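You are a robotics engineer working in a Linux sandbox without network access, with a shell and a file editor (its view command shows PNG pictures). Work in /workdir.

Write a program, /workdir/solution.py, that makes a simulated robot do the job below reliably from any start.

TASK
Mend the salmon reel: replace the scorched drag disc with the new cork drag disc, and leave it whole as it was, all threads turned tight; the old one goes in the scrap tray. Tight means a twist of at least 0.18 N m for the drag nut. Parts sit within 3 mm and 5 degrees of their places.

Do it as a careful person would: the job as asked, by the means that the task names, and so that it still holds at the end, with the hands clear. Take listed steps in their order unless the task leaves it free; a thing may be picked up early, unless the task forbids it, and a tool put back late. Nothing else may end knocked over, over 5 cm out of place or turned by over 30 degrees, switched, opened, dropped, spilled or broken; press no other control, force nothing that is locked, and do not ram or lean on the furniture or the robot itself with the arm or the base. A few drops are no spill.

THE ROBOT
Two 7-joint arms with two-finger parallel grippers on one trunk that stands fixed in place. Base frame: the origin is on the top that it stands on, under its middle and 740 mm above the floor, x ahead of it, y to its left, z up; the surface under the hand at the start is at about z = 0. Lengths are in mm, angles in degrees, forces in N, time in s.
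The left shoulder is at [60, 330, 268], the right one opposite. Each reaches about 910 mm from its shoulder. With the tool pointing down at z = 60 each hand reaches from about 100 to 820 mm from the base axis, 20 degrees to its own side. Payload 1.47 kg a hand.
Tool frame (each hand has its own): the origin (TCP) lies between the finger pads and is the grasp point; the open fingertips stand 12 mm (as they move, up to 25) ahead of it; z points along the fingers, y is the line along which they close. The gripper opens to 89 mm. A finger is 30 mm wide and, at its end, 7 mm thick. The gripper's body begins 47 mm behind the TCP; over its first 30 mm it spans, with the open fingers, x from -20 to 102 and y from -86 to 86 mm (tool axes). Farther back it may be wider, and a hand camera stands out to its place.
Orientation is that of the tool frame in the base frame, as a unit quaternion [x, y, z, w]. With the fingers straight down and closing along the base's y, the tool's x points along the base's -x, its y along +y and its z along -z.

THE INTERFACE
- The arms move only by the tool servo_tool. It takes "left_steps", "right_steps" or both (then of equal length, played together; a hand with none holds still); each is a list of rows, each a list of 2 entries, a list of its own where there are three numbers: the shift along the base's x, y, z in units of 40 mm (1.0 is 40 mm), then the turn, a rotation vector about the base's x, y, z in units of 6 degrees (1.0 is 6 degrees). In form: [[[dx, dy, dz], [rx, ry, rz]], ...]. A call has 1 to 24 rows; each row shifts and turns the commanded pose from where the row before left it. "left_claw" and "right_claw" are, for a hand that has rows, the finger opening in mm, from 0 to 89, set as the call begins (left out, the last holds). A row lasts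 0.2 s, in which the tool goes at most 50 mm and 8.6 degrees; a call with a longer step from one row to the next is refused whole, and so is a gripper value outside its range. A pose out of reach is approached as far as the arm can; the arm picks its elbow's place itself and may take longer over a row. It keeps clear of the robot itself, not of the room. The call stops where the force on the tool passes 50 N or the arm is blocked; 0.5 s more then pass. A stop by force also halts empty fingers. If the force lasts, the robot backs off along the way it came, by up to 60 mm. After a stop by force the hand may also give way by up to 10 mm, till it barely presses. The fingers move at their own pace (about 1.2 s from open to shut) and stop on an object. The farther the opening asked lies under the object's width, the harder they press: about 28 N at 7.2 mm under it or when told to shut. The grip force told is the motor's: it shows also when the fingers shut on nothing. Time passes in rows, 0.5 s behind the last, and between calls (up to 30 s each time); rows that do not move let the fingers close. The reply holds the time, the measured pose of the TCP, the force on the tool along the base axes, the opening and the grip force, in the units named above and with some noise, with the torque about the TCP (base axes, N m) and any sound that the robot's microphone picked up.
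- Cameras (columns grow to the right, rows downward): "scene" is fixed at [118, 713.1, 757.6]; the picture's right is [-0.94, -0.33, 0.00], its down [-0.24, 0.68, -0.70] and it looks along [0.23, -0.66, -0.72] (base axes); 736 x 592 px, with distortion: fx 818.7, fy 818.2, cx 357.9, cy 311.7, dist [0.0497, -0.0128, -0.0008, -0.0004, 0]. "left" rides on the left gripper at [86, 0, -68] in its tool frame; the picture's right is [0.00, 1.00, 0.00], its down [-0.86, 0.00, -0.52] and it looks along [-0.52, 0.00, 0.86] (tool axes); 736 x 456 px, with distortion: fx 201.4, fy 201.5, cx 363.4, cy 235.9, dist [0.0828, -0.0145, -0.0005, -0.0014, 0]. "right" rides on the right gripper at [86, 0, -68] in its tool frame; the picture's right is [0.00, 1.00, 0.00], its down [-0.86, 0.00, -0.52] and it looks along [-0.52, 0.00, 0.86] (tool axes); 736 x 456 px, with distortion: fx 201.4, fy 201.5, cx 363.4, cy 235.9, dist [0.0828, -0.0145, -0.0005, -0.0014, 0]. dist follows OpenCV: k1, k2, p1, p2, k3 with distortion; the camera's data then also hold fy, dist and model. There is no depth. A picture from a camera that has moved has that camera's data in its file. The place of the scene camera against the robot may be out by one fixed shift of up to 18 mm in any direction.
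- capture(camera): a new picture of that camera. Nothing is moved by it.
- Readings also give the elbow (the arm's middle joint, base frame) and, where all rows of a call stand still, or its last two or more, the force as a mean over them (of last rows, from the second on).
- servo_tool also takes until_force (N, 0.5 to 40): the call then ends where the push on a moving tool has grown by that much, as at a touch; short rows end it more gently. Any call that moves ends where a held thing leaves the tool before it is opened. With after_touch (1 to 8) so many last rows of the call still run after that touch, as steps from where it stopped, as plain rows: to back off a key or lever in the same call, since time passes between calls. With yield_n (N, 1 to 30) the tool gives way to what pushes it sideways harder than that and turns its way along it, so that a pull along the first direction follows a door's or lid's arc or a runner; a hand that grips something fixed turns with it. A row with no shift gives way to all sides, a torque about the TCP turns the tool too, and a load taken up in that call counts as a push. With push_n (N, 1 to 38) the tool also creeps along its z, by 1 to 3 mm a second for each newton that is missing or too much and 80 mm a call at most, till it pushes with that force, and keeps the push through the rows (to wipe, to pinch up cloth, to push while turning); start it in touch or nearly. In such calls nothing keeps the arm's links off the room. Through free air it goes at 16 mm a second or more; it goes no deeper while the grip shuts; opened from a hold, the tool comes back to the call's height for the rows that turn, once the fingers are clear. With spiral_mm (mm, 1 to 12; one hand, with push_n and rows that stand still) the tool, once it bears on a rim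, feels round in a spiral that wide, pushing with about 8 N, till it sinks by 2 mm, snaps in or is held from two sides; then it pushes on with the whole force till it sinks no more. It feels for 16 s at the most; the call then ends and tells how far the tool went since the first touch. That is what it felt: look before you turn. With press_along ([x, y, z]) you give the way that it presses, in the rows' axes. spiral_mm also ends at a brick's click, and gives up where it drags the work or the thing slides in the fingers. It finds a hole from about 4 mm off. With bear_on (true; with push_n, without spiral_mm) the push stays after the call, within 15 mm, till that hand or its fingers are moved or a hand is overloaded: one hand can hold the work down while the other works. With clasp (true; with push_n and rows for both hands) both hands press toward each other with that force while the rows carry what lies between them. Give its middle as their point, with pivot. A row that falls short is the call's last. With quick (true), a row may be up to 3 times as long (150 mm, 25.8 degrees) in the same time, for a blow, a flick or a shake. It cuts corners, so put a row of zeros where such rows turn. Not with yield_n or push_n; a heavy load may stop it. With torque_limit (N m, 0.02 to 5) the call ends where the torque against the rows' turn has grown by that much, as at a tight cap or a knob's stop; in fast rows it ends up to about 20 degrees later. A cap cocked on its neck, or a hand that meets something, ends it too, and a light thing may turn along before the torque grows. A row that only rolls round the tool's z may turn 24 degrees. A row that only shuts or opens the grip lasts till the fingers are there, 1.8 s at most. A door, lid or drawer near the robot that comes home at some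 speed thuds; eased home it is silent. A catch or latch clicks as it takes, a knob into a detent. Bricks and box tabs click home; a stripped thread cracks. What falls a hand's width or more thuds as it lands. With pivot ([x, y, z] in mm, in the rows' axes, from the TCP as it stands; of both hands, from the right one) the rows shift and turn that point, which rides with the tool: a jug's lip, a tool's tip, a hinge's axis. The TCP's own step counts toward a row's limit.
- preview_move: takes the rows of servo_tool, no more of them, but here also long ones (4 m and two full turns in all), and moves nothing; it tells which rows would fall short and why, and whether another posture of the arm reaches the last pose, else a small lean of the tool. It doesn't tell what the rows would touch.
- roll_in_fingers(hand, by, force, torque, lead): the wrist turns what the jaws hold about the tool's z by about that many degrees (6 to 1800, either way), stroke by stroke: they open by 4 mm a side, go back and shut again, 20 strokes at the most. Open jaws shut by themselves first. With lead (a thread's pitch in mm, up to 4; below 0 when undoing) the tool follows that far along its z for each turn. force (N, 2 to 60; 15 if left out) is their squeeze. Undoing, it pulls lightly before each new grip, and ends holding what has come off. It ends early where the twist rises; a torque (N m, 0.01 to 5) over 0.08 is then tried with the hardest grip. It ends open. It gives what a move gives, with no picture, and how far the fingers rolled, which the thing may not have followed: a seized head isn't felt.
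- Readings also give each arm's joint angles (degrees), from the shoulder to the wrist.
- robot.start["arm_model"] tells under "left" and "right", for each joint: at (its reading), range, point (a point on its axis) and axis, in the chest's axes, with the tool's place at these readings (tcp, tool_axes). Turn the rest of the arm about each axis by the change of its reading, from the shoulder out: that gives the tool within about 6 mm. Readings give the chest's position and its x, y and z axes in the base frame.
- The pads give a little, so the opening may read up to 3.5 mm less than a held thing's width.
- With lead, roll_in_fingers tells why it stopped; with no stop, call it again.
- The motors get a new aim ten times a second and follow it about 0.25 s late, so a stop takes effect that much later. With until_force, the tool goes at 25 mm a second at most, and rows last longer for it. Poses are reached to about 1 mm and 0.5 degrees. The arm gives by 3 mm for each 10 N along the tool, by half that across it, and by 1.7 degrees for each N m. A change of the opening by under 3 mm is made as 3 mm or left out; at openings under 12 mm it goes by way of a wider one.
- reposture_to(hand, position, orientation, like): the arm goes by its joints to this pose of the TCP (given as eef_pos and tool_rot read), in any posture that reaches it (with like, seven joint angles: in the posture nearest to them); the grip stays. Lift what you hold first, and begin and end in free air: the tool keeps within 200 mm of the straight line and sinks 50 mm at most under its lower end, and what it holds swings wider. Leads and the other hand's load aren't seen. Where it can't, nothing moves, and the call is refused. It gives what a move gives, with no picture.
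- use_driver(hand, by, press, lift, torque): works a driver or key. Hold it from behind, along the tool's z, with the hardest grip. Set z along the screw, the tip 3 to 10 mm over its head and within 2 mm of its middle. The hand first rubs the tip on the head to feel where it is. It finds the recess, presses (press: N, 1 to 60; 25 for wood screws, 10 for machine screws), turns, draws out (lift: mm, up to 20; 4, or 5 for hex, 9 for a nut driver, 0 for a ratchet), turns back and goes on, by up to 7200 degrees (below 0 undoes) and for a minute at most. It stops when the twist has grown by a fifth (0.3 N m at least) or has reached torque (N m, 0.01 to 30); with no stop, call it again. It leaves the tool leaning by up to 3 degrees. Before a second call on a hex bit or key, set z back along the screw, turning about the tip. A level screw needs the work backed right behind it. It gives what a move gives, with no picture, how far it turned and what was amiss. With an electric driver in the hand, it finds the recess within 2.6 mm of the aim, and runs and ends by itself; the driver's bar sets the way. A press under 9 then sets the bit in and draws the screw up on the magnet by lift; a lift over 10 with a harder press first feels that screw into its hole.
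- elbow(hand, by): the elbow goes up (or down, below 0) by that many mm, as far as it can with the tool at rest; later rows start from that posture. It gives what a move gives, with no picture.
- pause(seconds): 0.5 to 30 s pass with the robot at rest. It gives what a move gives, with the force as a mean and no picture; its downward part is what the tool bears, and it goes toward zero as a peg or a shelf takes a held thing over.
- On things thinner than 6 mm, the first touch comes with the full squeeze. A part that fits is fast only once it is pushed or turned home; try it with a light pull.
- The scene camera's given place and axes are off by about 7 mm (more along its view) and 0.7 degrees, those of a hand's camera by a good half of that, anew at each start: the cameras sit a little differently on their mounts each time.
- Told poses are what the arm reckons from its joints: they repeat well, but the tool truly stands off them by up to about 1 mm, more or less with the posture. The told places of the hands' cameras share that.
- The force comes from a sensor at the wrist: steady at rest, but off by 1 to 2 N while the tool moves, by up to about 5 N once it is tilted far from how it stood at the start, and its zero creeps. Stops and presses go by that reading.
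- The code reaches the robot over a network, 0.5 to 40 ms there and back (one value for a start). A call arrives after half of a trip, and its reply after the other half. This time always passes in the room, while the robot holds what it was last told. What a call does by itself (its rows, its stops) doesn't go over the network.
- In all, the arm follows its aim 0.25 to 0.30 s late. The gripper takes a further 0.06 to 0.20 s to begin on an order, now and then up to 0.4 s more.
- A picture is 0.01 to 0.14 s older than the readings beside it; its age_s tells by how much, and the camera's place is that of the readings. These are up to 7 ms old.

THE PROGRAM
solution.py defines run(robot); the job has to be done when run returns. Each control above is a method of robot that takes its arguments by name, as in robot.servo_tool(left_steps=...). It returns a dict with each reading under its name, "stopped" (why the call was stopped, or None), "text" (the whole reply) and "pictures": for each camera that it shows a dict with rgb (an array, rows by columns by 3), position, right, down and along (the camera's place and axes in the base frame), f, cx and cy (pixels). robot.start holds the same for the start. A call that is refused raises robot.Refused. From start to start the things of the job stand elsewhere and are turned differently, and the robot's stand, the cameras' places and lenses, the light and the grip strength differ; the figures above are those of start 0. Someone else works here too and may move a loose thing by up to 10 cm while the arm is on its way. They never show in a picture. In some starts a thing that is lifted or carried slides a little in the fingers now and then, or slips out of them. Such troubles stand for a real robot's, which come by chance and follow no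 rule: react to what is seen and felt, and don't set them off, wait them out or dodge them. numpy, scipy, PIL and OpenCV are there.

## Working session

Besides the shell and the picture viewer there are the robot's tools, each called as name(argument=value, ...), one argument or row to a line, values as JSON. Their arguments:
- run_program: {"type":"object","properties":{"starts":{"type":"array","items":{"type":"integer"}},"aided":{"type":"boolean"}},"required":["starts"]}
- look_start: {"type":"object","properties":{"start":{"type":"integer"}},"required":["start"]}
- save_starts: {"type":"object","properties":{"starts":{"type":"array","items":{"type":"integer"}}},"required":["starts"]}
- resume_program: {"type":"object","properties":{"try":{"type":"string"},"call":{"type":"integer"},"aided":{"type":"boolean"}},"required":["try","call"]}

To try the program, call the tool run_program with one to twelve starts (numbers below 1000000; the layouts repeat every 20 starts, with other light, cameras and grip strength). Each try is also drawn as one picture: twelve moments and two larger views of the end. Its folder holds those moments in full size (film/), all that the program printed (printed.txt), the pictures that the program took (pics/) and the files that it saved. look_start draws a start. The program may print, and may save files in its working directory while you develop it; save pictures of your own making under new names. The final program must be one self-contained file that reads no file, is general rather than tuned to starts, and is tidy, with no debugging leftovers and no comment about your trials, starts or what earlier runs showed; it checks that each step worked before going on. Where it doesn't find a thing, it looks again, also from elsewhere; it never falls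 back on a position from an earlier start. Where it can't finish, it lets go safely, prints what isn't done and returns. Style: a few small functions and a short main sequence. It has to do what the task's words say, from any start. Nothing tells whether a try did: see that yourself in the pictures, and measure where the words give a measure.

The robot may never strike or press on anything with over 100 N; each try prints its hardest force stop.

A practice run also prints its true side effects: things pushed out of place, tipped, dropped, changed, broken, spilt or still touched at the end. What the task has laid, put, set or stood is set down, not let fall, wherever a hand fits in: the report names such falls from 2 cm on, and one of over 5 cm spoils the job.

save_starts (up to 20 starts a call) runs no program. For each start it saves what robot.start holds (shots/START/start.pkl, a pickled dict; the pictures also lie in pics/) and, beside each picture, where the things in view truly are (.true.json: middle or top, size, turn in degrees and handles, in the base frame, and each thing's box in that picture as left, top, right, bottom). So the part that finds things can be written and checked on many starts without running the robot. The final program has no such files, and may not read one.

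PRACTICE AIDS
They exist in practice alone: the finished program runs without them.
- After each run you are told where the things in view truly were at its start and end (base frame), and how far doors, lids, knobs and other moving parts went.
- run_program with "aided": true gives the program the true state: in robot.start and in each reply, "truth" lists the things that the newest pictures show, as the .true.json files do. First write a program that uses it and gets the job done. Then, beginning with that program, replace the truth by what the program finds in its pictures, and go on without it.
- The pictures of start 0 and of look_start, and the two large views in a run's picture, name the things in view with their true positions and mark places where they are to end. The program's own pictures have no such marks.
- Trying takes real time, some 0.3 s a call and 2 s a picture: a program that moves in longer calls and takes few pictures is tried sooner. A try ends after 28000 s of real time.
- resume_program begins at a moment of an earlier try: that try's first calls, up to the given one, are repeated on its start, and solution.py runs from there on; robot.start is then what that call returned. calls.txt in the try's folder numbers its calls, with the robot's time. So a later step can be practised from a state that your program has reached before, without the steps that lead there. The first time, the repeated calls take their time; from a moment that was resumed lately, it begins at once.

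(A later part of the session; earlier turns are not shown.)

View /workdir/dev/sceneA.png

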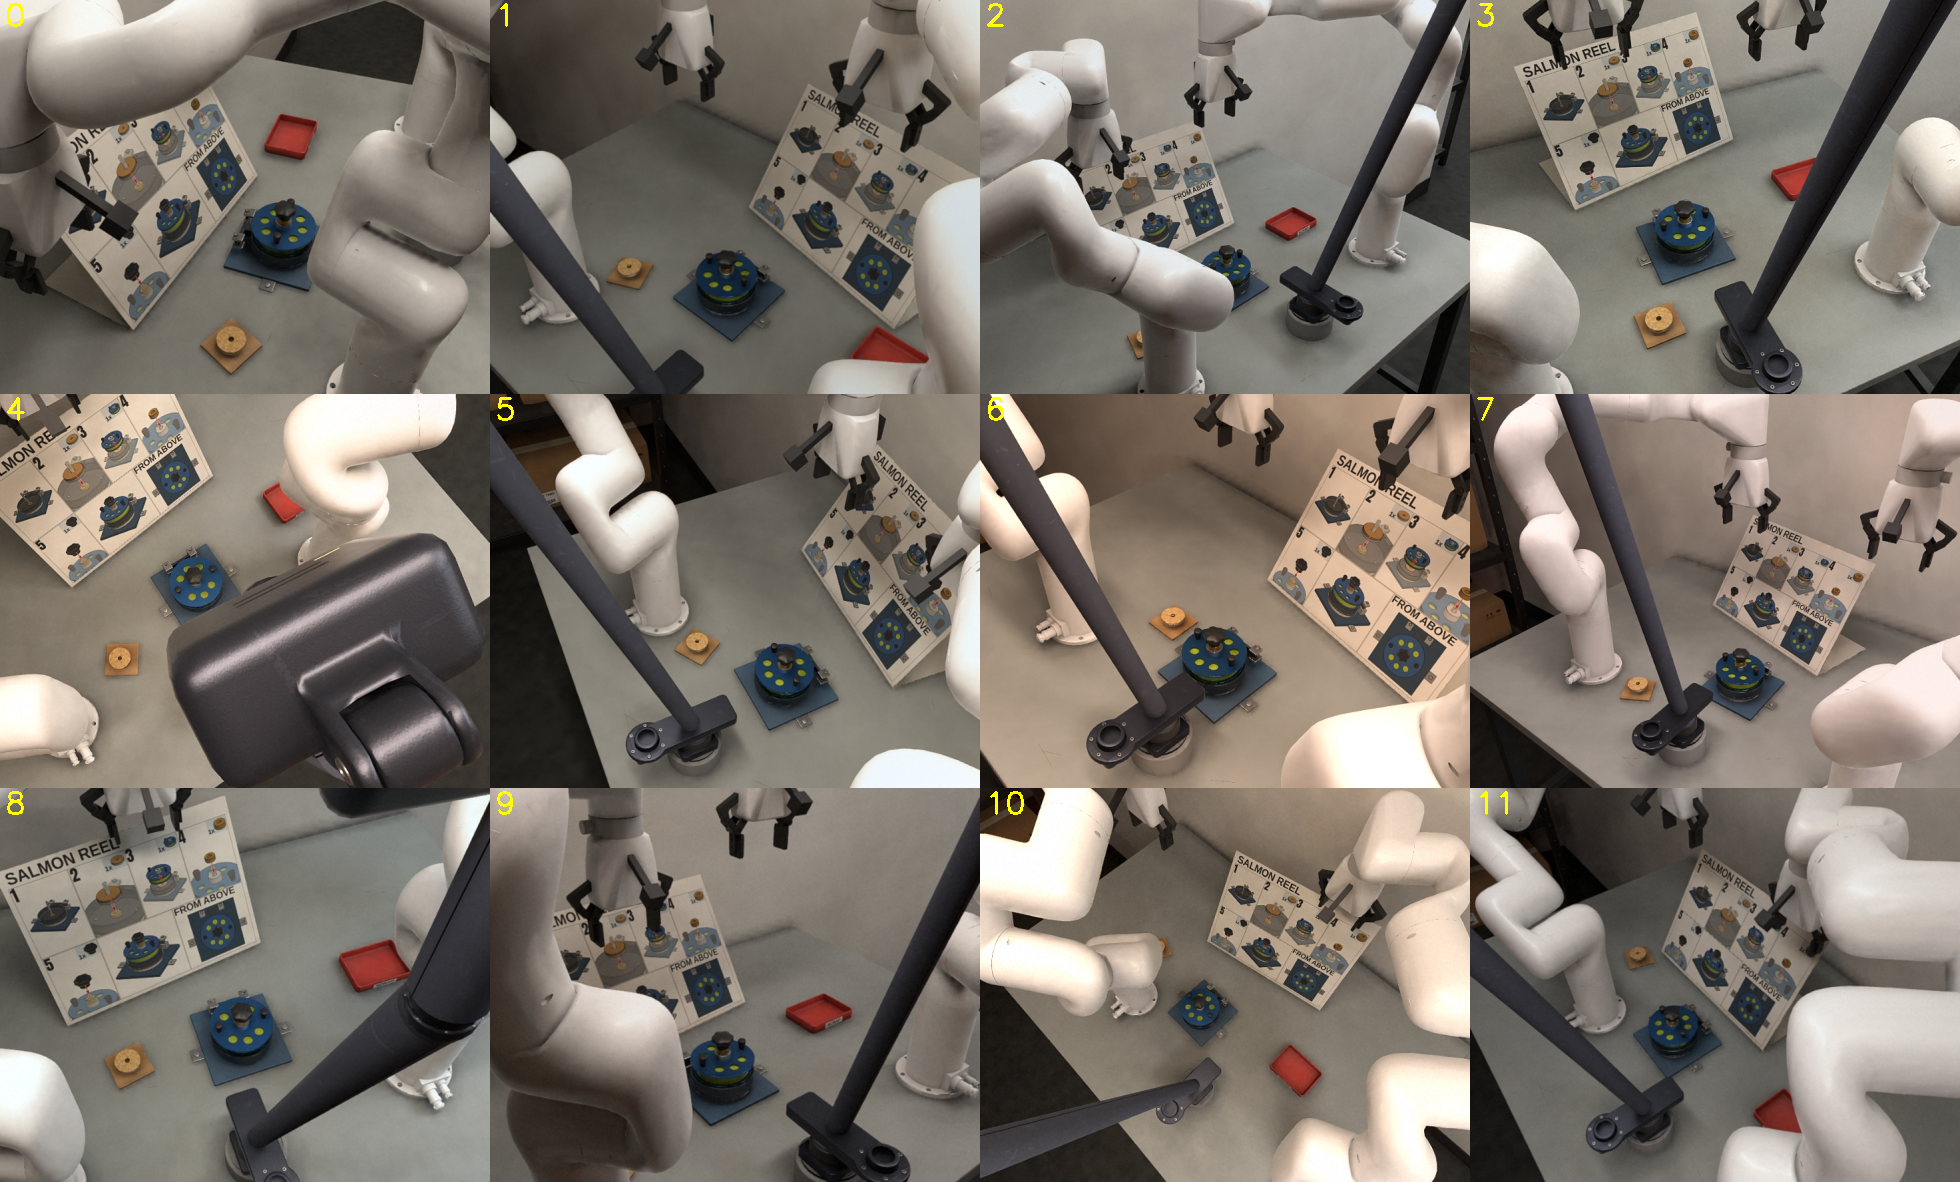

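View /workdir/dev/sceneB.png

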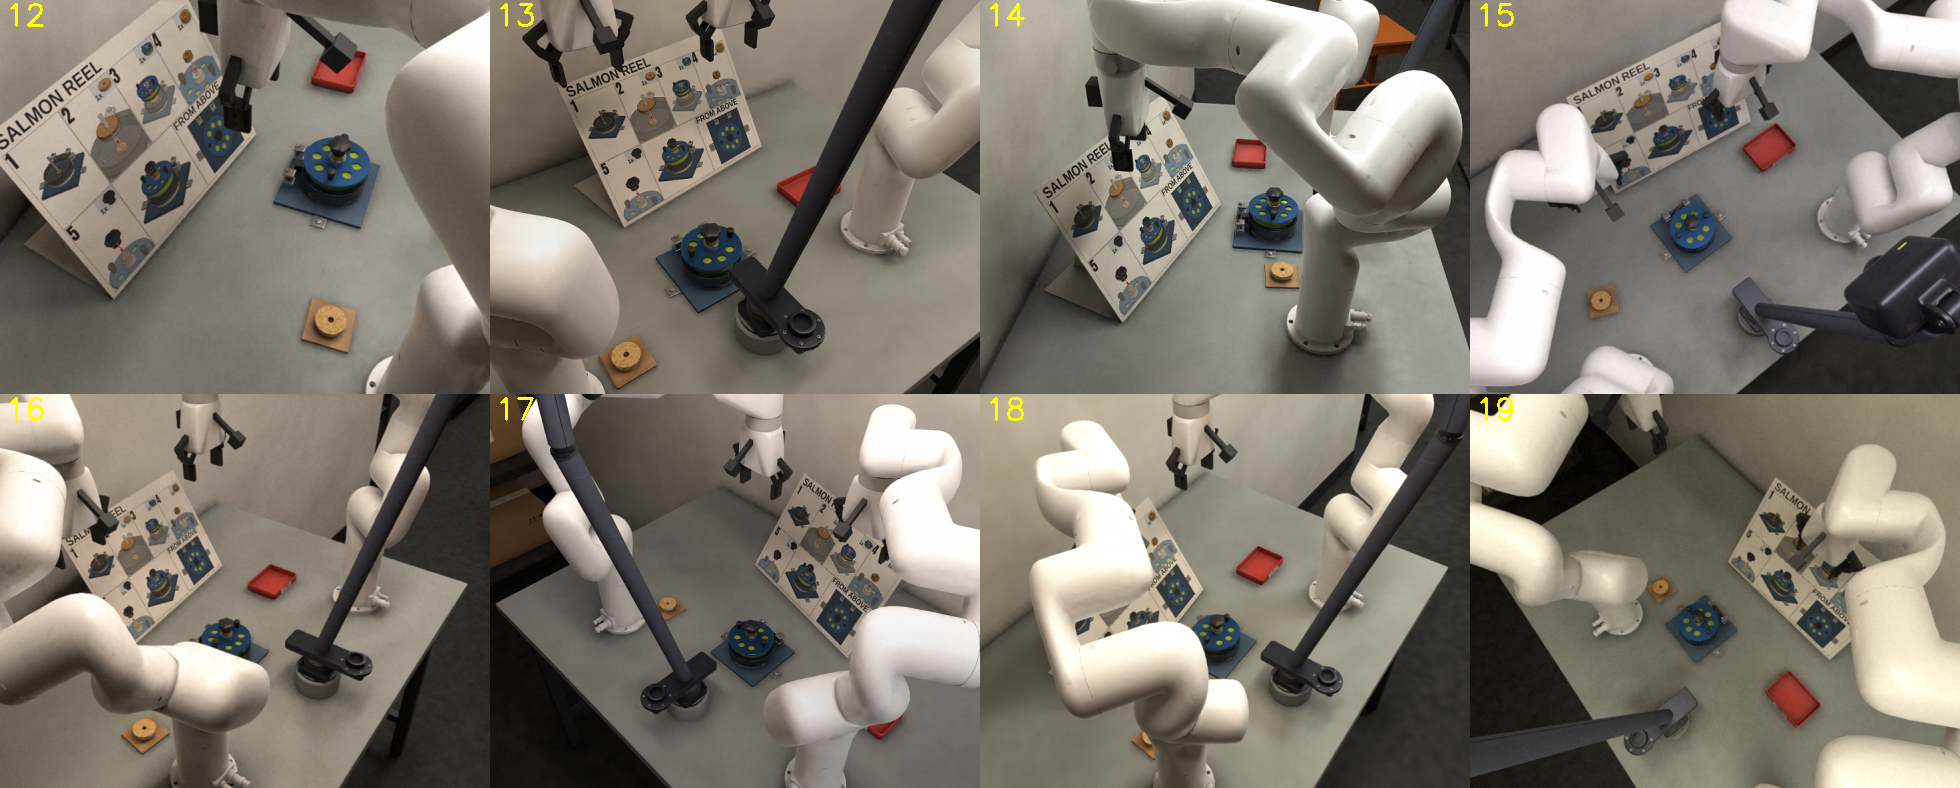

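```bash
cd /workdir; python3 -c "
import pickle,cv2,numpy as np
d=pickle.load(open('shots/8/start.pkl','rb')); im=d['pictures']['scene']['rgb'][...,::-1]
cv2.imwrite('dev/a.png',cv2.resize(im[0:370,0:400],None,fx=3.5,fy=3.5,interpolation=cv2.INTER_CUBIC))
out=[]
for s,(x,y) in {12:(495,270),1:(355,425),3:(320,350),8:(370,365),14:(435,325),6:(355,410)}.items():
    d=pickle.load(open(f'shots/{s}/start.pkl','rb')); im=d['pictures']['scene']['rgb'][...,::-1]
    c=im[y-90:y+90,x-90:x+90].astype(float)/255
    out.append(cv2.resize((c**0.7*255).astype(np.uint8),None,fx=3.3,fy=3.3,interpolation=cv2.INTER_CUBIC))
cv2.imwrite('dev/b.png',np.vstack([np.hstack(out[:3]),np.hstack(out[3:])]))
"
```

```text
(no output)
```

View /workdir/dev/a.png

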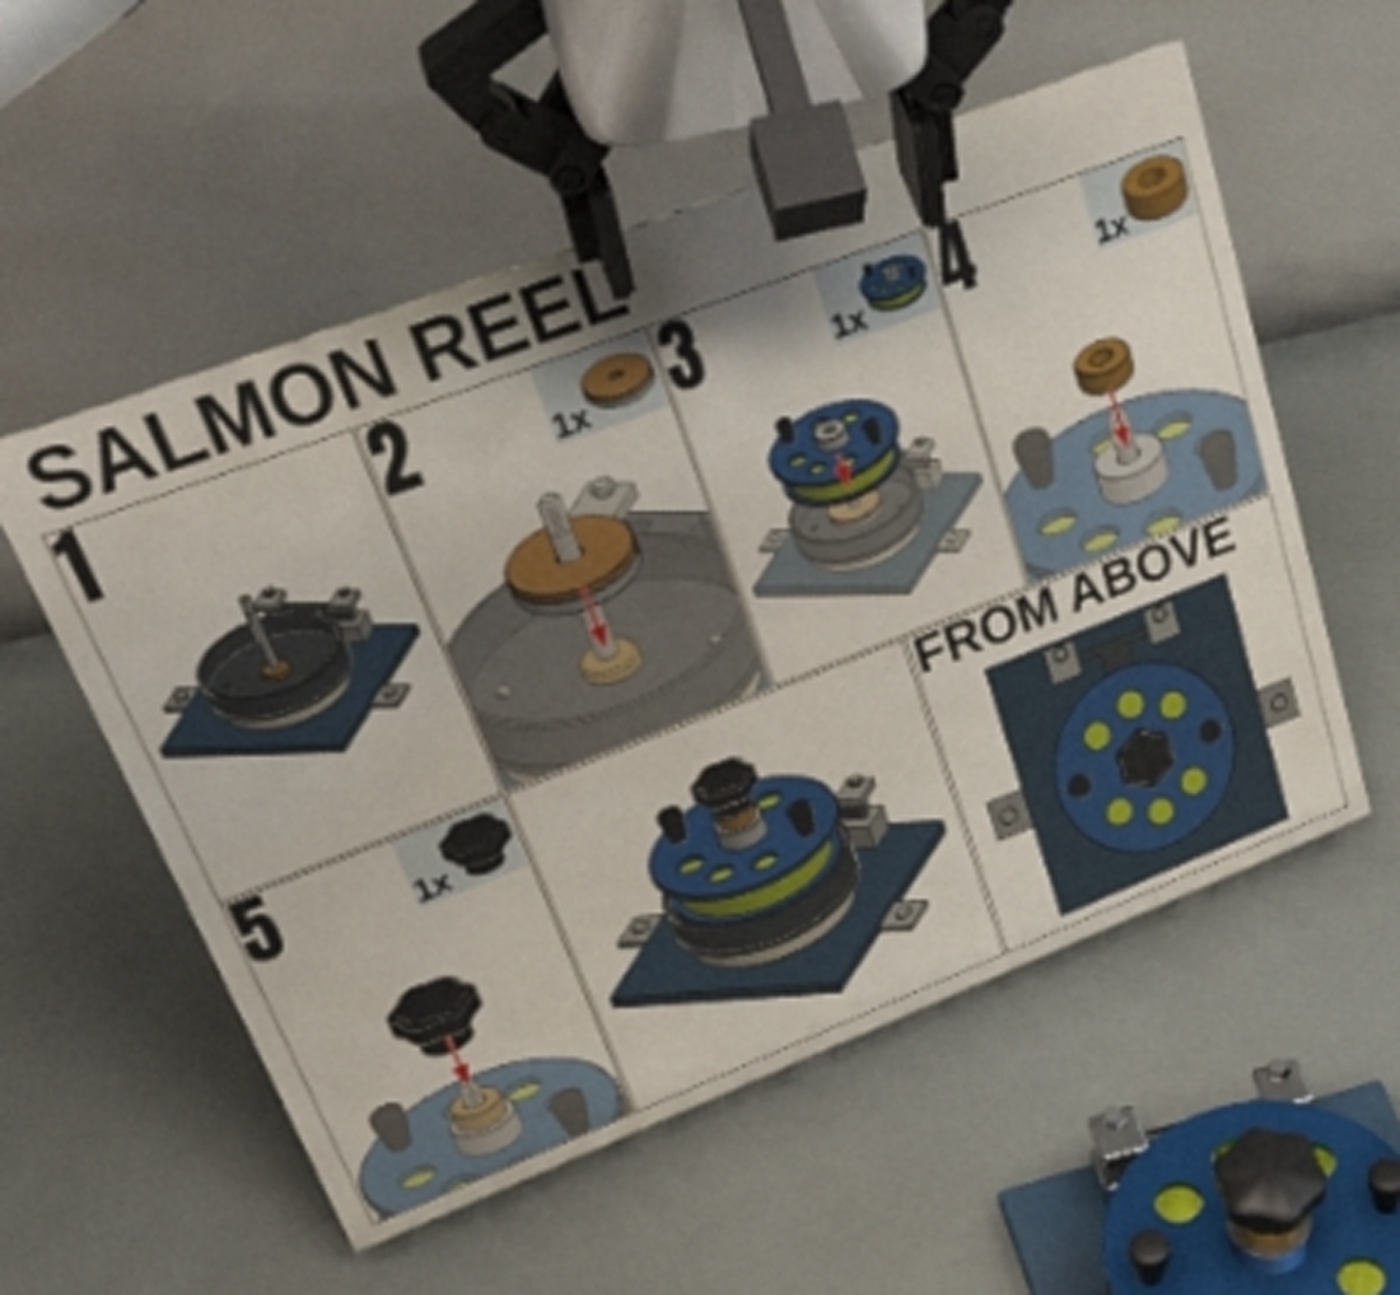

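View /workdir/dev/b.png

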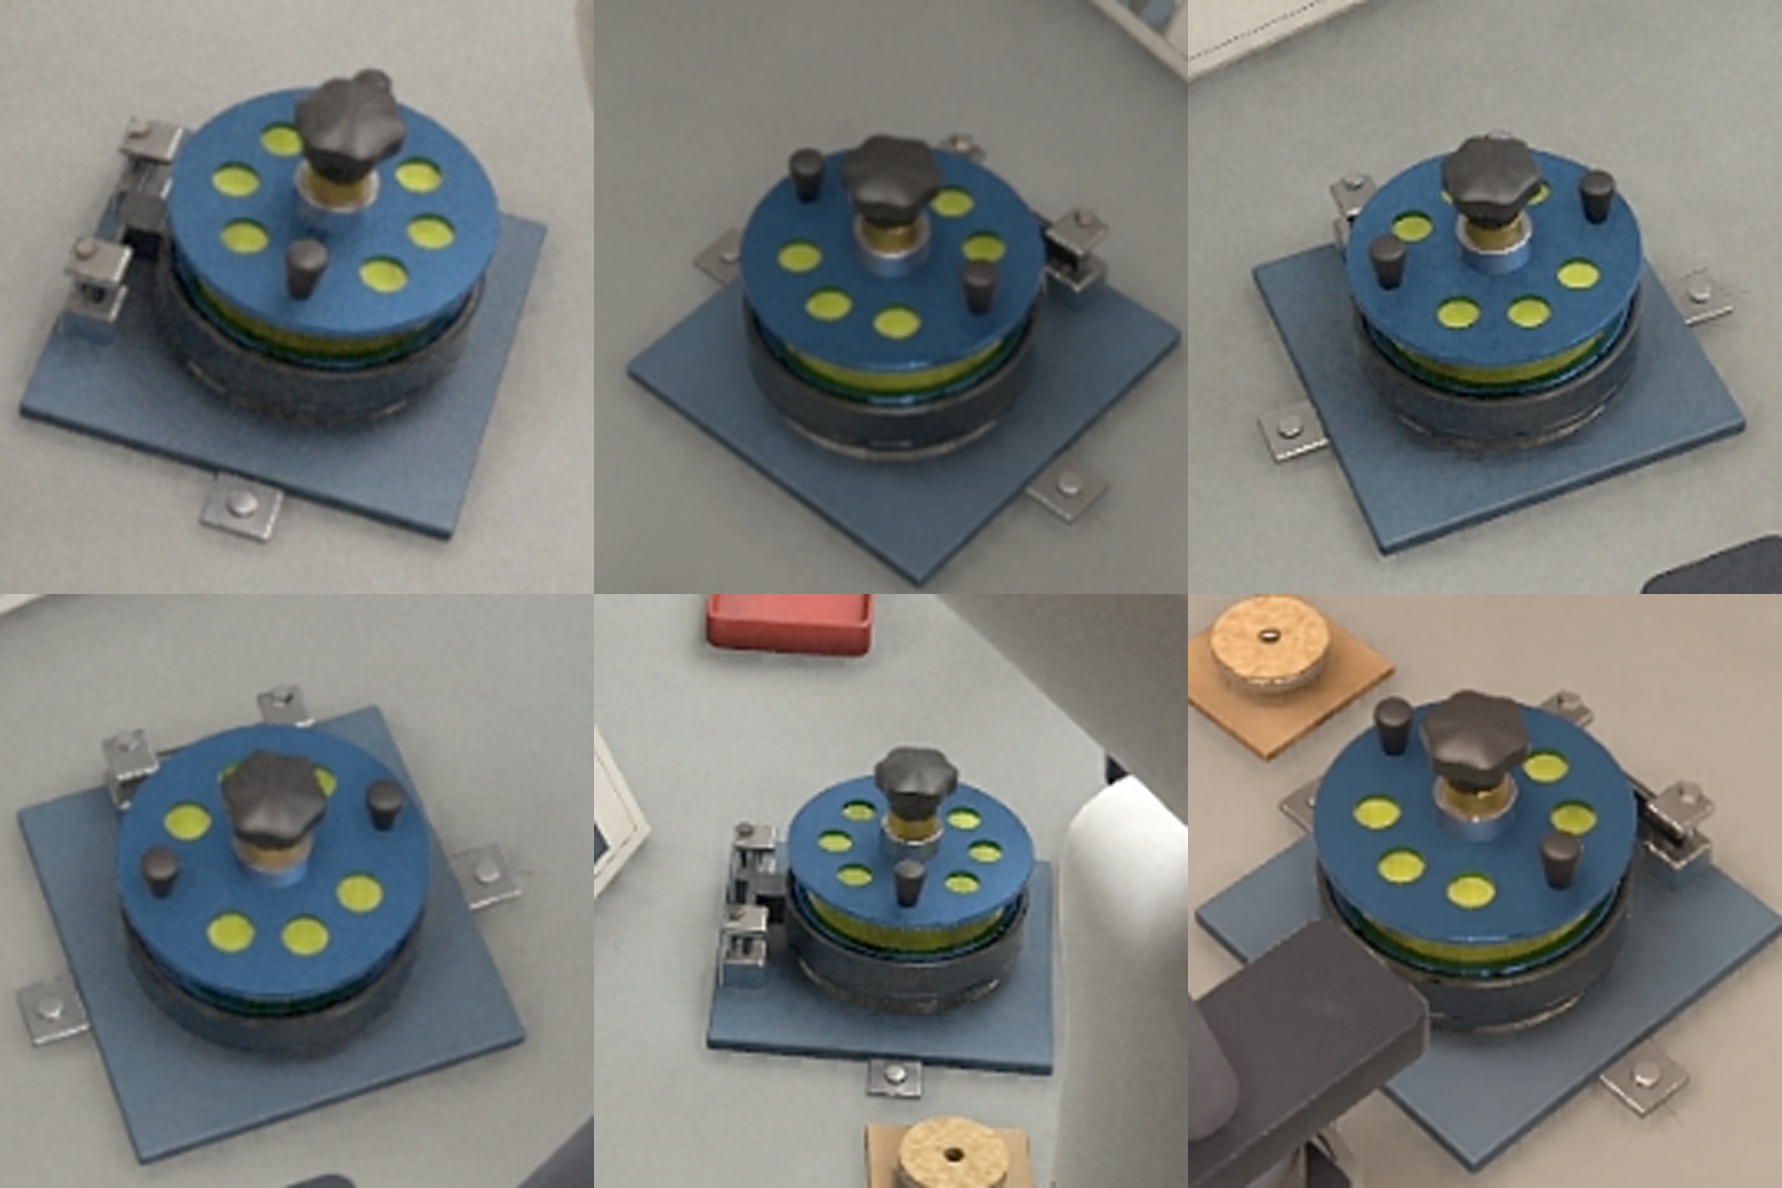

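```bash
cd /workdir; cat > dev/lib.py <<'EOF'
import numpy as np, cv2, pickle
from scipy.spatial.transform import Rotation as Rot

DOWN = Rot.from_quat([0, 1, 0, 0])
def down(yaw=0., pitch=0.):
    return Rot.from_euler('z', yaw, degrees=True) * Rot.from_euler('y', pitch, degrees=True) * DOWN

class Arm:
    def __init__(s, robot, side):
        s.r, s.side = robot, side
        s.take(robot.start)
    def take(s, rep):
        s.rep = rep
        s.pos = np.array(rep[s.side + '_eef_pos'], float)
        s.rot = Rot.from_quat(rep[s.side + '_tool_rot'])
        s.f = np.array(rep[s.side + '_wrist_force']); s.t = np.array(rep[s.side + '_torque'])
        s.w = rep[s.side + '_grip_width']; s.g = rep[s.side + '_grasp_force']
        return rep
    def show(s, tag=''):
        e = (s.rot * DOWN.inv()).as_euler('xyz', degrees=True)
        print(f"{tag:14s} t={s.rep['time']:.1f} {s.side} p={s.pos.round(1)} e={e.round(1)} f={s.f} t={s.t} w={s.w} g={s.g} j={s.rep[s.side+'_joint angles']} stop={s.rep['stopped']} {s.rep.get('sound','')}")
    def rows(s, rows, claw=None, **kw):
        a = {s.side + '_steps': rows}
        if claw is not None: a[s.side + '_claw'] = float(claw)
        return s.take(s.r.servo_tool(**a, **kw))
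    def by(s, d=(0,0,0), rv=(0,0,0), step=35., claw=None, still=0, dstep=7., **kw):
        d, rv = np.array(d, float), np.array(rv, float)
        n = int(max(1, np.ceil(np.linalg.norm(d) / step), np.ceil(np.linalg.norm(rv) / dstep)))
        rows = [[(d / n / 40).tolist(), (rv / n / 6).tolist()]] * n + [[[0,0,0],[0,0,0]]] * still
        while rows:
            rep = s.rows(rows[:24], claw, **kw); rows = rows[24:]
            if rep['stopped']: break
        return rep
    def to(s, p, rot=None, **kw):
        rv = (0,0,0) if rot is None else (rot * s.rot.inv()).as_rotvec(degrees=True)
        return s.by(np.array(p, float) - s.pos, rv, **kw)
    def grip(s, w):
        return s.rows([[[0,0,0],[0,0,0]]], w)
    def pic(s, name=None, cam=None):
        cam = cam or s.side
        rep = s.r.capture(camera=cam)
        p = rep['pictures'][cam]
        if name:
            pickle.dump({'pic': p, 'pos': s.pos, 'rot': s.rot.as_quat(), 'w': s.w, 'truth': rep.get('truth')}, open(name + '.pkl', 'wb'))
        return p
def truth(rep, name):
    t = rep['truth']
    if isinstance(t, dict): t = t['things']
    for x in t:
        if x['name'] == name: return x
EOF
cat > dev/e1.py <<'EOF'
def run(robot):
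    import os; print(os.getcwd(), os.listdir('.'))
    print(robot.start['truth'])
    L, R = Arm(robot, 'left'), Arm(robot, 'right')
    c = np.array(truth(robot.start, 'drag nut')['centre'])
    rep = R.to([300, -300, 330], down()); R.show('park')
    print(rep['text']); print(rep.keys(), rep['pictures'].keys() if 'pictures' in rep else None)
    L.to([300, 300, 300], down()); L.show()
    L.pic('v0')
    L.to([c[0], c[1], 300], down()); L.show()
    L.pic('v1')
    L.to([c[0], c[1], 200], down()); L.show()
    L.pic('v2')
    L.to([c[0], c[1], 140], down()); L.show()
    L.pic('v3')
    L.to([c[0], c[1], 105], down()); L.show()
    L.pic('v4')
    L.to([c[0], c[1], 140], down()); L.show()
    L.to([c[0]+50, c[1], 140], down()); L.show()
    L.pic('v5')
    L.to([c[0], c[1], 140], down(90)); L.show()
    L.pic('v6')
    L.to([c[0], c[1], 140], down(0)); L.show()
    L.to([c[0], c[1], 140], down(-90)); L.show()
    L.pic('v7')
    L.to([c[0], c[1], 140], down(0)); L.show()
    d = np.array(truth(robot.start, 'cork drag disc')['centre'])
    L.to([d[0], d[1], 140], down(0)); L.show()
    L.pic('v8')
    L.to([d[0], d[1], 50], down(0)); L.show()
    L.pic('v9')
    L.to([d[0], d[1], 19], down(0)); L.show()
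    L.pic('v10')
    L.to([d[0]-50, d[1], 22], down(0)); L.show()
    L.pic('v11')
    L.to([d[0]-50, d[1], 200], down(0)); L.show()
EOF
cat dev/lib.py dev/e1.py > solution.py
```

```text
(no output)
```

run_program(
  starts=[0],
  aided=true,
)

```text
start 0: the program ran to its end; ended at 26 s after 29 calls; force stops 0; side effects: none; picture: runs/002_start0/film.png
truly, at the start (base frame, mm): cork drag disc middle [279.0, 315.0, 18.0], turned -116.0 degrees; reel spool middle [260.0, 100.0, 64.0], turned -90.0 degrees; thrust collar middle [260.0, 100.0, 84.0], turned -90.0 degrees; drag nut middle [260.0, 100.0, 101.0], turned -90.0 degrees; reel scrap top [330.0, -210.0, 4.0], turned -90.0 degrees; disc rest middle [279.0, 315.0, 7.0], turned -116.0 degrees; reel leaflet middle [493.0, 119.0, 133.0], turned -100.0 degrees; scrap tray middle [330.0, -210.0, 11.0], turned -90.0 degrees
truly, at the end (base frame, mm): cork drag disc middle [279.0, 315.0, 18.0], turned -116.0 degrees; reel spool middle [260.0, 100.0, 64.0], turned -90.0 degrees; thrust collar middle [260.0, 100.0, 84.0], turned -90.0 degrees; drag nut middle [260.0, 100.0, 101.0], turned -90.0 degrees; reel scrap top [330.0, -210.0, 4.0], turned -90.0 degrees; disc rest middle [279.0, 315.0, 7.0], turned -116.0 degrees; reel leaflet middle [493.0, 119.0, 133.0], turned -100.0 degrees; scrap tray middle [330.0, -210.0, 11.0], turned -90.0 degrees
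 left p=[260.9 100.1 278.5] e=[0.1 0.5 0. ] f=[ 0.  -0.2 -0.1] t=[0.03 0.   0.  ] w=88.8 g=0.0 j=[-39.0, -75.3, 48.1, 133.5, 48.7, 107.6, 175.4] stop=None 
               t=8.2 left p=[261.  100.2 278.4] e=[0.1 0.5 0. ] f=[ 0.1  0.  -0.3] t=[0.   0.01 0.  ] w=88.8 g=0.1 j=[-39.0, -75.4, 48.0, 133.5, 48.8, 107.6, 175.4] stop=None 
               t=9.0 left p=[261.  100.1 278.4] e=[0.1 0.5 0. ] f=[ 0.  -0.1 -0.1] t=[ 0.01 -0.01  0.  ] w=88.8 g=0.0 j=[-39.0, -75.4, 48.0, 133.5, 48.8, 107.6, 175.4] stop=None 
               t=9.8 left p=[261.  100.1 278.4] e=[0.1 0.5 0. ] f=[ 0.1  0.  -0.2] t=[-0.01  0.01  0.  ] w=88.8 g=0.1 j=[-39.0, -75.4, 48.0, 133.5, 48.8, 107.6, 175.4] stop=None 
               t=11.4 left p=[309.8 100.6 138.9] e=[-0.1  0.   0.1] f=[0.1 0.1 0.1] t=[-0.02  0.02 -0.01] w=88.8 g=0.1 j=[-40.5, -72.0, 70.4, 144.8, 64.0, 86.0, 172.5] stop=None 
               t=12.2 left p=[308.9 100.3 139.4] e=[-0.2 -0.1  0.6] f=[0.  0.4 0.1] t=[-0.05  0.01 -0.01] w=88.8 g=0.0 j=[-40.2, -72.2, 70.2, 145.0, 64.1, 86.1, 173.2] stop=None 
               t=13.0 left p=[308.9 100.2 139.4] e=[-0.2 -0.1  0.6] f=[0.  0.3 0.1] t=[-0.05  0.   -0.01] w=88.8 g=0.1 j=[-40.2, -72.2, 70.2, 145.0, 64.1, 86.1, 173.1] stop=None 
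               t=16.2 left p=[259.9  99.9 139.4] e=[  0.1  -0.4 -90. ] f=[ 0.2  0.1 -0.1] t=[-0.02  0.03  0.  ] w=88.8 g=0.2 j=[-21.3, -61.9, 64.5, 152.4, 55.5, 75.8, 94.1] stop=None 
               t=19.4 left p=[259.4 100.2 139.7] e=[ 0.3  0.1 -1.7] f=[-0.1  0.4  0. ] t=[-0.05 -0.03 -0.01] w=88.8 g=0.1 j=[-29.8, -78.1, 66.7, 150.4, 63.7, 90.7, 175.4] stop=None 
               t=21.5 left p=[279.2 315.3 139.5] e=[-0.3  0.2 -0. ] f=[-0.2  0.   0. ] t=[-0.01 -0.03  0.  ] w=88.8 g=0.1 j=[-47.1, -70.9, 49.6, 166.8, 47.2, 80.1, 143.0] stop=None 
               t=23.3 left p=[278.3 315.5  49.9] e=[0.1 0.1 0.1] f=[-0.1 -0.3 -0.2] t=[ 0.04 -0.02 -0.01] w=88.8 g=0.0 j=[-18.4, -33.2, 33.2, 177.3, 30.8, 35.6, 164.4] stop=None 
               t=24.1 left p=[279.9 314.4  19.5] e=[-0.3 -0.2  0. ] f=[-0.2  0.3  0. ] t=[-0.05 -0.03  0.  ] w=88.8 g=0.1 j=[-15.7, -20.1, 30.1, 178.1, 28.5, 21.6, 166.0] stop=None 
               t=24.9 left p=[276.5 314.8  19.4] e=[-0.3 -0.3  0. ] f=[-0.3  0.   0.1] t=[ 0.   -0.04  0.  ] w=88.8 g=0.1 j=[-15.1, -20.9, 29.8, 178.7, 29.1, 21.8, 165.8] stop=None 
               t=26.5 left p=[239.7 314.5 161.2] e=[ 0.2 -0.3 -0.1] f=[ 0.2  0.2 -0.1] t=[-0.03  0.01  0.  ] w=88.8 g=0.1 j=[-13.7, -69.0, 18.6, 172.7, 17.7, 75.5, 168.6] stop=None
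```

```bash
cd /workdir; ls runs/002_start0 runs/002_start0/*; cat runs/002_start0/printed.txt | cut -c1-600; cat runs/002_start0/calls.txt | cut -c1-250
```

```text
runs/002_start0/calls.txt
runs/002_start0/film.png
runs/002_start0/printed.txt
runs/002_start0/solution.py
runs/002_start0/v0.pkl
runs/002_start0/v1.pkl
runs/002_start0/v10.pkl
runs/002_start0/v11.pkl
runs/002_start0/v2.pkl
runs/002_start0/v3.pkl
runs/002_start0/v4.pkl
runs/002_start0/v5.pkl
runs/002_start0/v6.pkl
runs/002_start0/v7.pkl
runs/002_start0/v8.pkl
runs/002_start0/v9.pkl

runs/002_start0:
calls.txt
film
film.png
pics
printed.txt
solution.py
v0.pkl
v1.pkl
v10.pkl
v11.pkl
v2.pkl
v3.pkl
v4.pkl
v5.pkl
v6.pkl
v7.pkl
v8.pkl
v9.pkl

runs/002_start0/film:
00_0s.png
01_0s.png
02_7s.png
03_7s.png
04_12s.png
05_12s.png
06_19s.png
07_19s.png
08_25s.png
09_25s.png
10_26s.png
11_26s.png

runs/002_start0/pics:
000_left.json
000_left.png
000_right.json
000_right.png
000_scene.json
000_scene.png
003_left.json
003_left.png
006_left.json
006_left.png
008_left.json
008_left.png
010_left.json
010_left.png
012_left.json
012_left.png
015_left.json
015_left.png
018_left.json
018_left.png
021_left.json
021_left.png
025_left.json
025_left.png
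027_left.json
027_left.png
029_left.json
029_left.png
032_left.json
032_left.png
/workdir/runs/002_start0 ['.link', 'solution.py', 'printed.txt', 'pics']
[{'name': 'cork drag disc', 'centre': [279.0, 315.0, 18.0], 'size': [46.0, 46.0, 9.0], 'yaw': -116.0, 'tilt': 0, 'foot_top_z': [13.0, 22.0]}, {'name': 'reel spool', 'centre': [260.0, 100.0, 64.0], 'size': [112.0, 112.0, 47.0], 'yaw': -90.0, 'tilt': 0, 'foot_top_z': [41.0, 88.0]}, {'name': 'thrust collar', 'centre': [260.0, 100.0, 84.0], 'size': [22.0, 22.0, 9.0], 'yaw': -90.0, 'tilt': 0, 'foot_top_z': [80.0, 89.0]}, {'name': 'drag nut', 'centre': [260.0, 100.0, 101.0], 'size': [36.0, 36.0, 23.0], 'yaw': -90.0, 'tilt': 0, 'foot_top_z': [89.0, 112.0]}, {'name': 'reel scrap', 'top': [330.0, -210.
park           t=3.0 right p=[ 299.8 -300.4  330. ] e=[ 0.1 -0.1 -0. ] f=[-0.1 -0.4  0. ] t=[ 0.05 -0.01  0.  ] w=88.8 g=0.0 j=[30.8, -49.3, -14.5, 137.9, -10.8, 90.4, -158.9] stop=None 
time: 3.0
left_eef_pos: [442.4, 423.0, 293.6]
left_tool_rot: [-0.001, 1.0, -0.001, 0.0]
left_wrist_force: [0.0, 0.0, 0.0]
left_torque: [0.0, 0.0, 0.0]
left_grip_width: 88.8
left_grasp_force: 0.1
left_joint angles: [-71.2, -26.4, 47.6, 122.2, 19.8, 77.1, 148.8]
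left_elbow: [65.0, 223.9, 546.0]
right_eef_pos: [299.8, -300.4, 330.0]
right_tool_rot: [0.0, 1.0, 0.001, 0.001]
right_wrist_force: [-0.1, -0.4, 0.0]
right_torque: [0.05, -0.01, 0.0]
right_grip_width: 88.8
right_grasp_force: 0.0
right_joint angles: [30.8, -49.3, -14.5, 137.9, -10.8, 90.4, -158.9]
right_elbow: [-96.1, -438.2, 498.1]
right joints allow a turn about the tool's z of: [360.0, -110.0]
chest position: [-0.2, 0.0, 268.1]
chest axes: [[1.0, 0.0, 0.0], [0.0, 1.0, 0.0], [0.0, 0.0, 1.0]]
dict_keys(['stopped', 'text', 'time', 'left_eef_pos', 'left_tool_rot', 'left_wrist_force', 'left_torque', 'left_grip_width', 'left_grasp_force', 'left_joint angles', 'left_elbow', 'right_eef_pos', 'right_tool_rot', 'right_wrist_force', 'right_torque', 'right_grip_width', 'right_grasp_force', 'right_joint angles', 'right_elbow', "right joints allow a turn about the tool's z of", 'chest position', 'chest axes', 'truth', 'pictures']) dict_keys([])
               t=4.8 left p=[300.  299.7 300. ] e=[-0.1 -0.2  0.1] f=[-0.3 -0.2  0. ] t=[ 0.02 -0.05  0.  ] w=88.8 g=0.1 j=[-49.4, -62.6, 32.5, 141.4, 28.8, 96.1, 150.4] stop=None 
               t=6.6 left p=[259.2  99.6 299.7] e=[0.3 0.3 0. ] f=[-0.2 -0.3 -0.4] t=[ 0.03 -0.02  0.  ] w=88.8 g=0.0 j=[-40.6, -74.6, 46.0, 130.1, 47.2, 110.3, 175.2] stop=None 
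               t=7.4 left p=[260.9 100.1 278.5] e=[0.1 0.5 0. ] f=[ 0.  -0.2 -0.1] t=[0.03 0.   0.  ] w=88.8 g=0.0 j=[-39.0, -75.3, 48.1, 133.5, 48.7, 107.6, 175.4] stop=None 
               t=8.2 left p=[261.  100.2 278.4] e=[0.1 0.5 0. ] f=[ 0.1  0.  -0.3] t=[0.   0.01 0.  ] w=88.8 g=0.1 j=[-39.0, -75.4, 48.0, 133.5, 48.8, 107.6, 175.4] stop=None 
               t=9.0 left p=[261.  100.1 278.4] e=[0.1 0.5 0. ] f=[ 0.  -0.1 -0.1] t=[ 0.01 -0.01  0.  ] w=88.8 g=0.0 j=[-39.0, -75.4, 48.0, 133.5, 48.8, 107.6, 175.4] stop=None 
               t=9.8 left p=[261.  100.1 278.4] e=[0.1 0.5 0. ] f=[ 0.1  0.  -0.2] t=[-0.01  0.01  0.  ] w=88.8 g=0.1 j=[-39.0, -75.4, 48.0, 133.5, 48.8, 107.6, 175.4] stop=None 
               t=11.4 left p=[309.8 100.6 138.9] e=[-0.1  0.   0.1] f=[0.1 0.1 0.1] t=[-0.02  0.02 -0.01] w=88.8 g=0.1 j=[-40.5, -72.0, 70.4, 144.8, 64.0, 86.0, 172.5] stop=None 
               t=12.2 left p=[308.9 100.3 139.4] e=[-0.2 -0.1  0.6] f=[0.  0.4 0.1] t=[-0.05  0.01 -0.01] w=88.8 g=0.0 j=[-40.2, -72.2, 70.2, 145.0, 64.1, 86.1, 173.2] stop=None 
               t=13.0 left p=[308.9 100.2 139.4] e=[-0.2 -0.1  0.6] f=[0.  0.3 0.1] t=[-0.05  0.   -0.01] w=88.8 g=0.1 j=[-40.2, -72.2, 70.2, 145.0, 64.1, 86.1, 173.1] stop=None 
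               t=16.2 left p=[259.9  99.9 139.4] e=[  0.1  -0.4 -90. ] f=[ 0.2  0.1 -0.1] t=[-0.02  0.03  0.  ] w=88.8 g=0.2 j=[-21.3, -61.9, 64.5, 152.4, 55.5, 75.8, 94.1] stop=None 
               t=19.4 left p=[259.4 100.2 139.7] e=[ 0.3  0.1 -1.7] f=[-0.1  0.4  0. ] t=[-0.05 -0.03 -0.01] w=88.8 g=0.1 j=[-29.8, -78.1, 66.7, 150.4, 63.7, 90.7, 175.4] stop=None 
               t=21.5 left p=[279.2 315.3 139.5] e=[-0.3  0.2 -0. ] f=[-0.2  0.   0. ] t=[-0.01 -0.03  0.  ] w=88.8 g=0.1 j=[-47.1, -70.9, 49.6, 166.8, 47.2, 80.1, 143.0] stop=None 
               t=23.3 left p=[278.3 315.5  49.9] e=[0.1 0.1 0.1] f=[-0.1 -0.3 -0.2] t=[ 0.04 -0.02 -0.01] w=88.8 g=0.0 j=[-18.4, -33.2, 33.2, 177.3, 30.8, 35.6, 164.4] stop=None 
               t=24.1 left p=[279.9 314.4  19.5] e=[-0.3 -0.2  0. ] f=[-0.2  0.3  0. ] t=[-0.05 -0.03  0.  ] w=88.8 g=0.1 j=[-15.7, -20.1, 30.1, 178.1, 28.5, 21.6, 166.0] stop=None 
               t=24.9 left p=[276.5 314.8  19.4] e=[-0.3 -0.3  0. ] f=[-0.3  0.   0.1] t=[ 0.   -0.04  0.  ] w=88.8 g=0.1 j=[-15.1, -20.9, 29.8, 178.7, 29.1, 21.8, 165.8] stop=None 
               t=26.5 left p=[239.7 314.5 161.2] e=[ 0.2 -0.3 -0.1] f=[ 0.2  0.2 -0.1] t=[-0.03  0.01  0.  ] w=88.8 g=0.1 j=[-13.7, -69.0, 18.6, 172.7, 17.7, 75.5, 168.6] stop=None 
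1 3.0 s servo_tool
2 4.8 s servo_tool
3 4.8 s capture
4 6.6 s servo_tool
5 6.6 s capture
6 7.4 s servo_tool
7 7.4 s capture
8 8.2 s servo_tool
9 8.2 s capture
10 9.0 s servo_tool
11 9.0 s capture
12 9.8 s servo_tool
13 11.4 s servo_tool
14 11.4 s capture
15 12.2 s servo_tool
16 12.2 s capture
17 13.0 s servo_tool
18 16.2 s servo_tool
19 16.2 s capture
20 19.4 s servo_tool
21 21.5 s servo_tool
22 21.5 s capture
23 23.3 s servo_tool
24 23.3 s capture
25 24.1 s servo_tool
26 24.1 s capture
27 24.9 s servo_tool
28 24.9 s capture
29 26.5 s servo_tool
```

View /workdir/runs/002_start0/film.png

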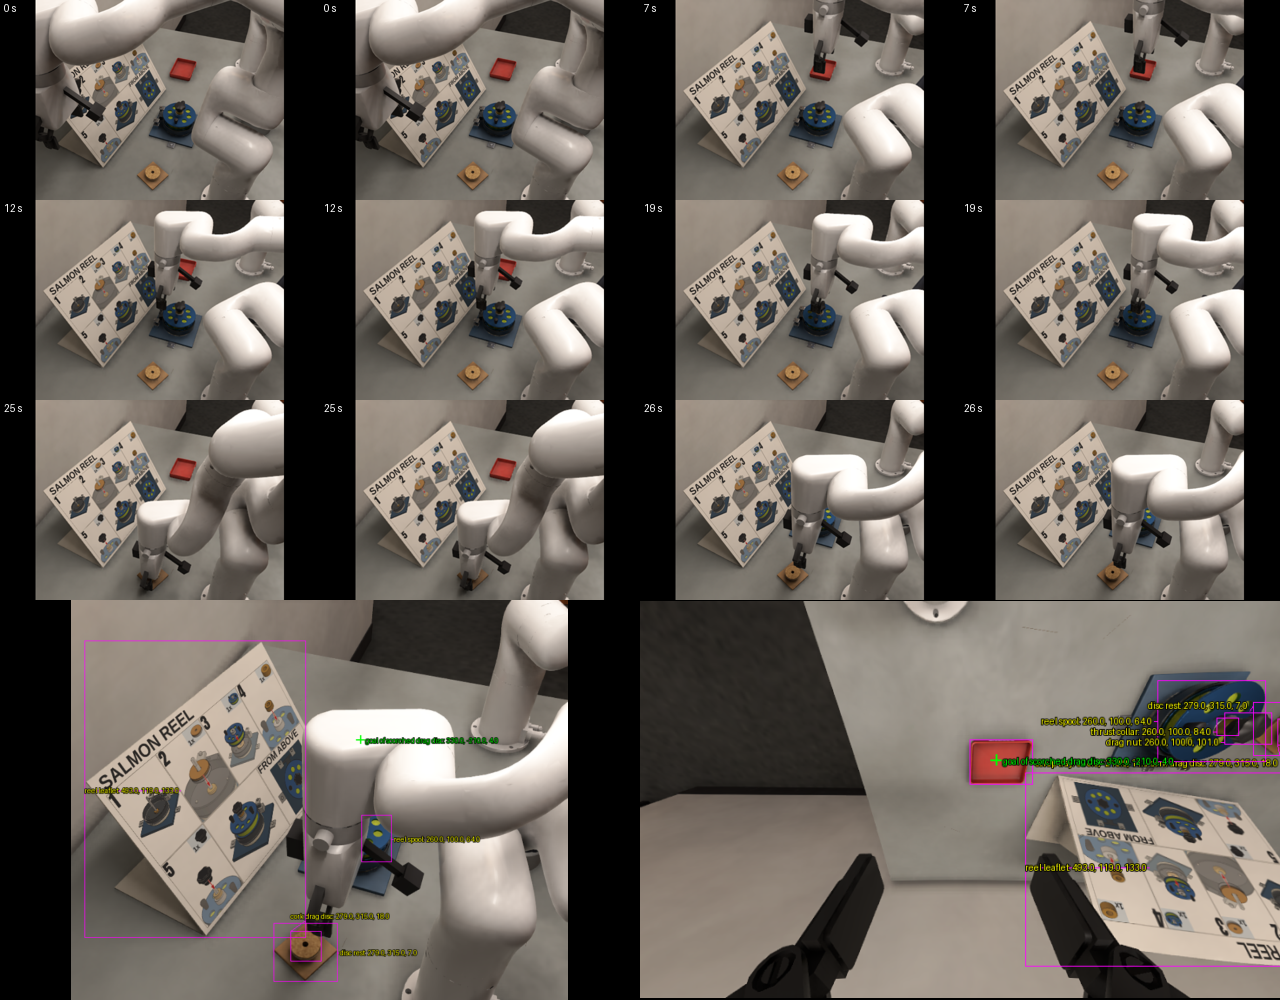

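```bash
cd /workdir; cat > dev/mont.py <<'EOF'
import sys,pickle,cv2,numpy as np
# usage: mont.py out cols scale crop(x0,y0,x1,y1 or -) gamma files...
out,cols,sc,crop,gam=sys.argv[1],int(sys.argv[2]),float(sys.argv[3]),sys.argv[4],float(sys.argv[5])
ims=[]
for f in sys.argv[6:]:
    if f.endswith('.pkl'):
        d=pickle.load(open(f,'rb')); im=(d['pic'] if 'pic' in d else d)['rgb'][...,::-1]
    else: im=cv2.imread(f)
    if crop!='-':
        x0,y0,x1,y1=map(int,crop.split(',')); im=im[y0:y1,x0:x1]
    im=((im/255.)**gam*255).astype(np.uint8)
    im=cv2.resize(im,None,fx=sc,fy=sc,interpolation=cv2.INTER_CUBIC if sc>1 else cv2.INTER_AREA)
    cv2.putText(im,'/'.join(f.split('/')[-2:]).rsplit('.',1)[0][-28:],(3,14),0,.5,(0,255,255),1)
    ims.append(im)
h=max(i.shape[0] for i in ims); w=max(i.shape[1] for i in ims)
ims=[cv2.copyMakeBorder(i,0,h-i.shape[0],0,w-i.shape[1],0) for i in ims]
while len(ims)%cols: ims.append(ims[0]*0)
cv2.imwrite(out,np.vstack([np.hstack(ims[i:i+cols]) for i in range(0,len(ims),cols)]))
EOF
r=runs/002_start0; python3 dev/mont.py dev/a.png 2 1.2 - 0.8 $r/v1.pkl $r/v5.pkl $r/v7.pkl $r/v8.pkl $r/v9.pkl $r/v10.pkl; python3 dev/mont.py dev/b.png 2 3 220,130,510,400 0.7 $r/v5.pkl $r/v7.pkl $r/v9.pkl $r/v10.pkl
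```

```text
(no output)
```

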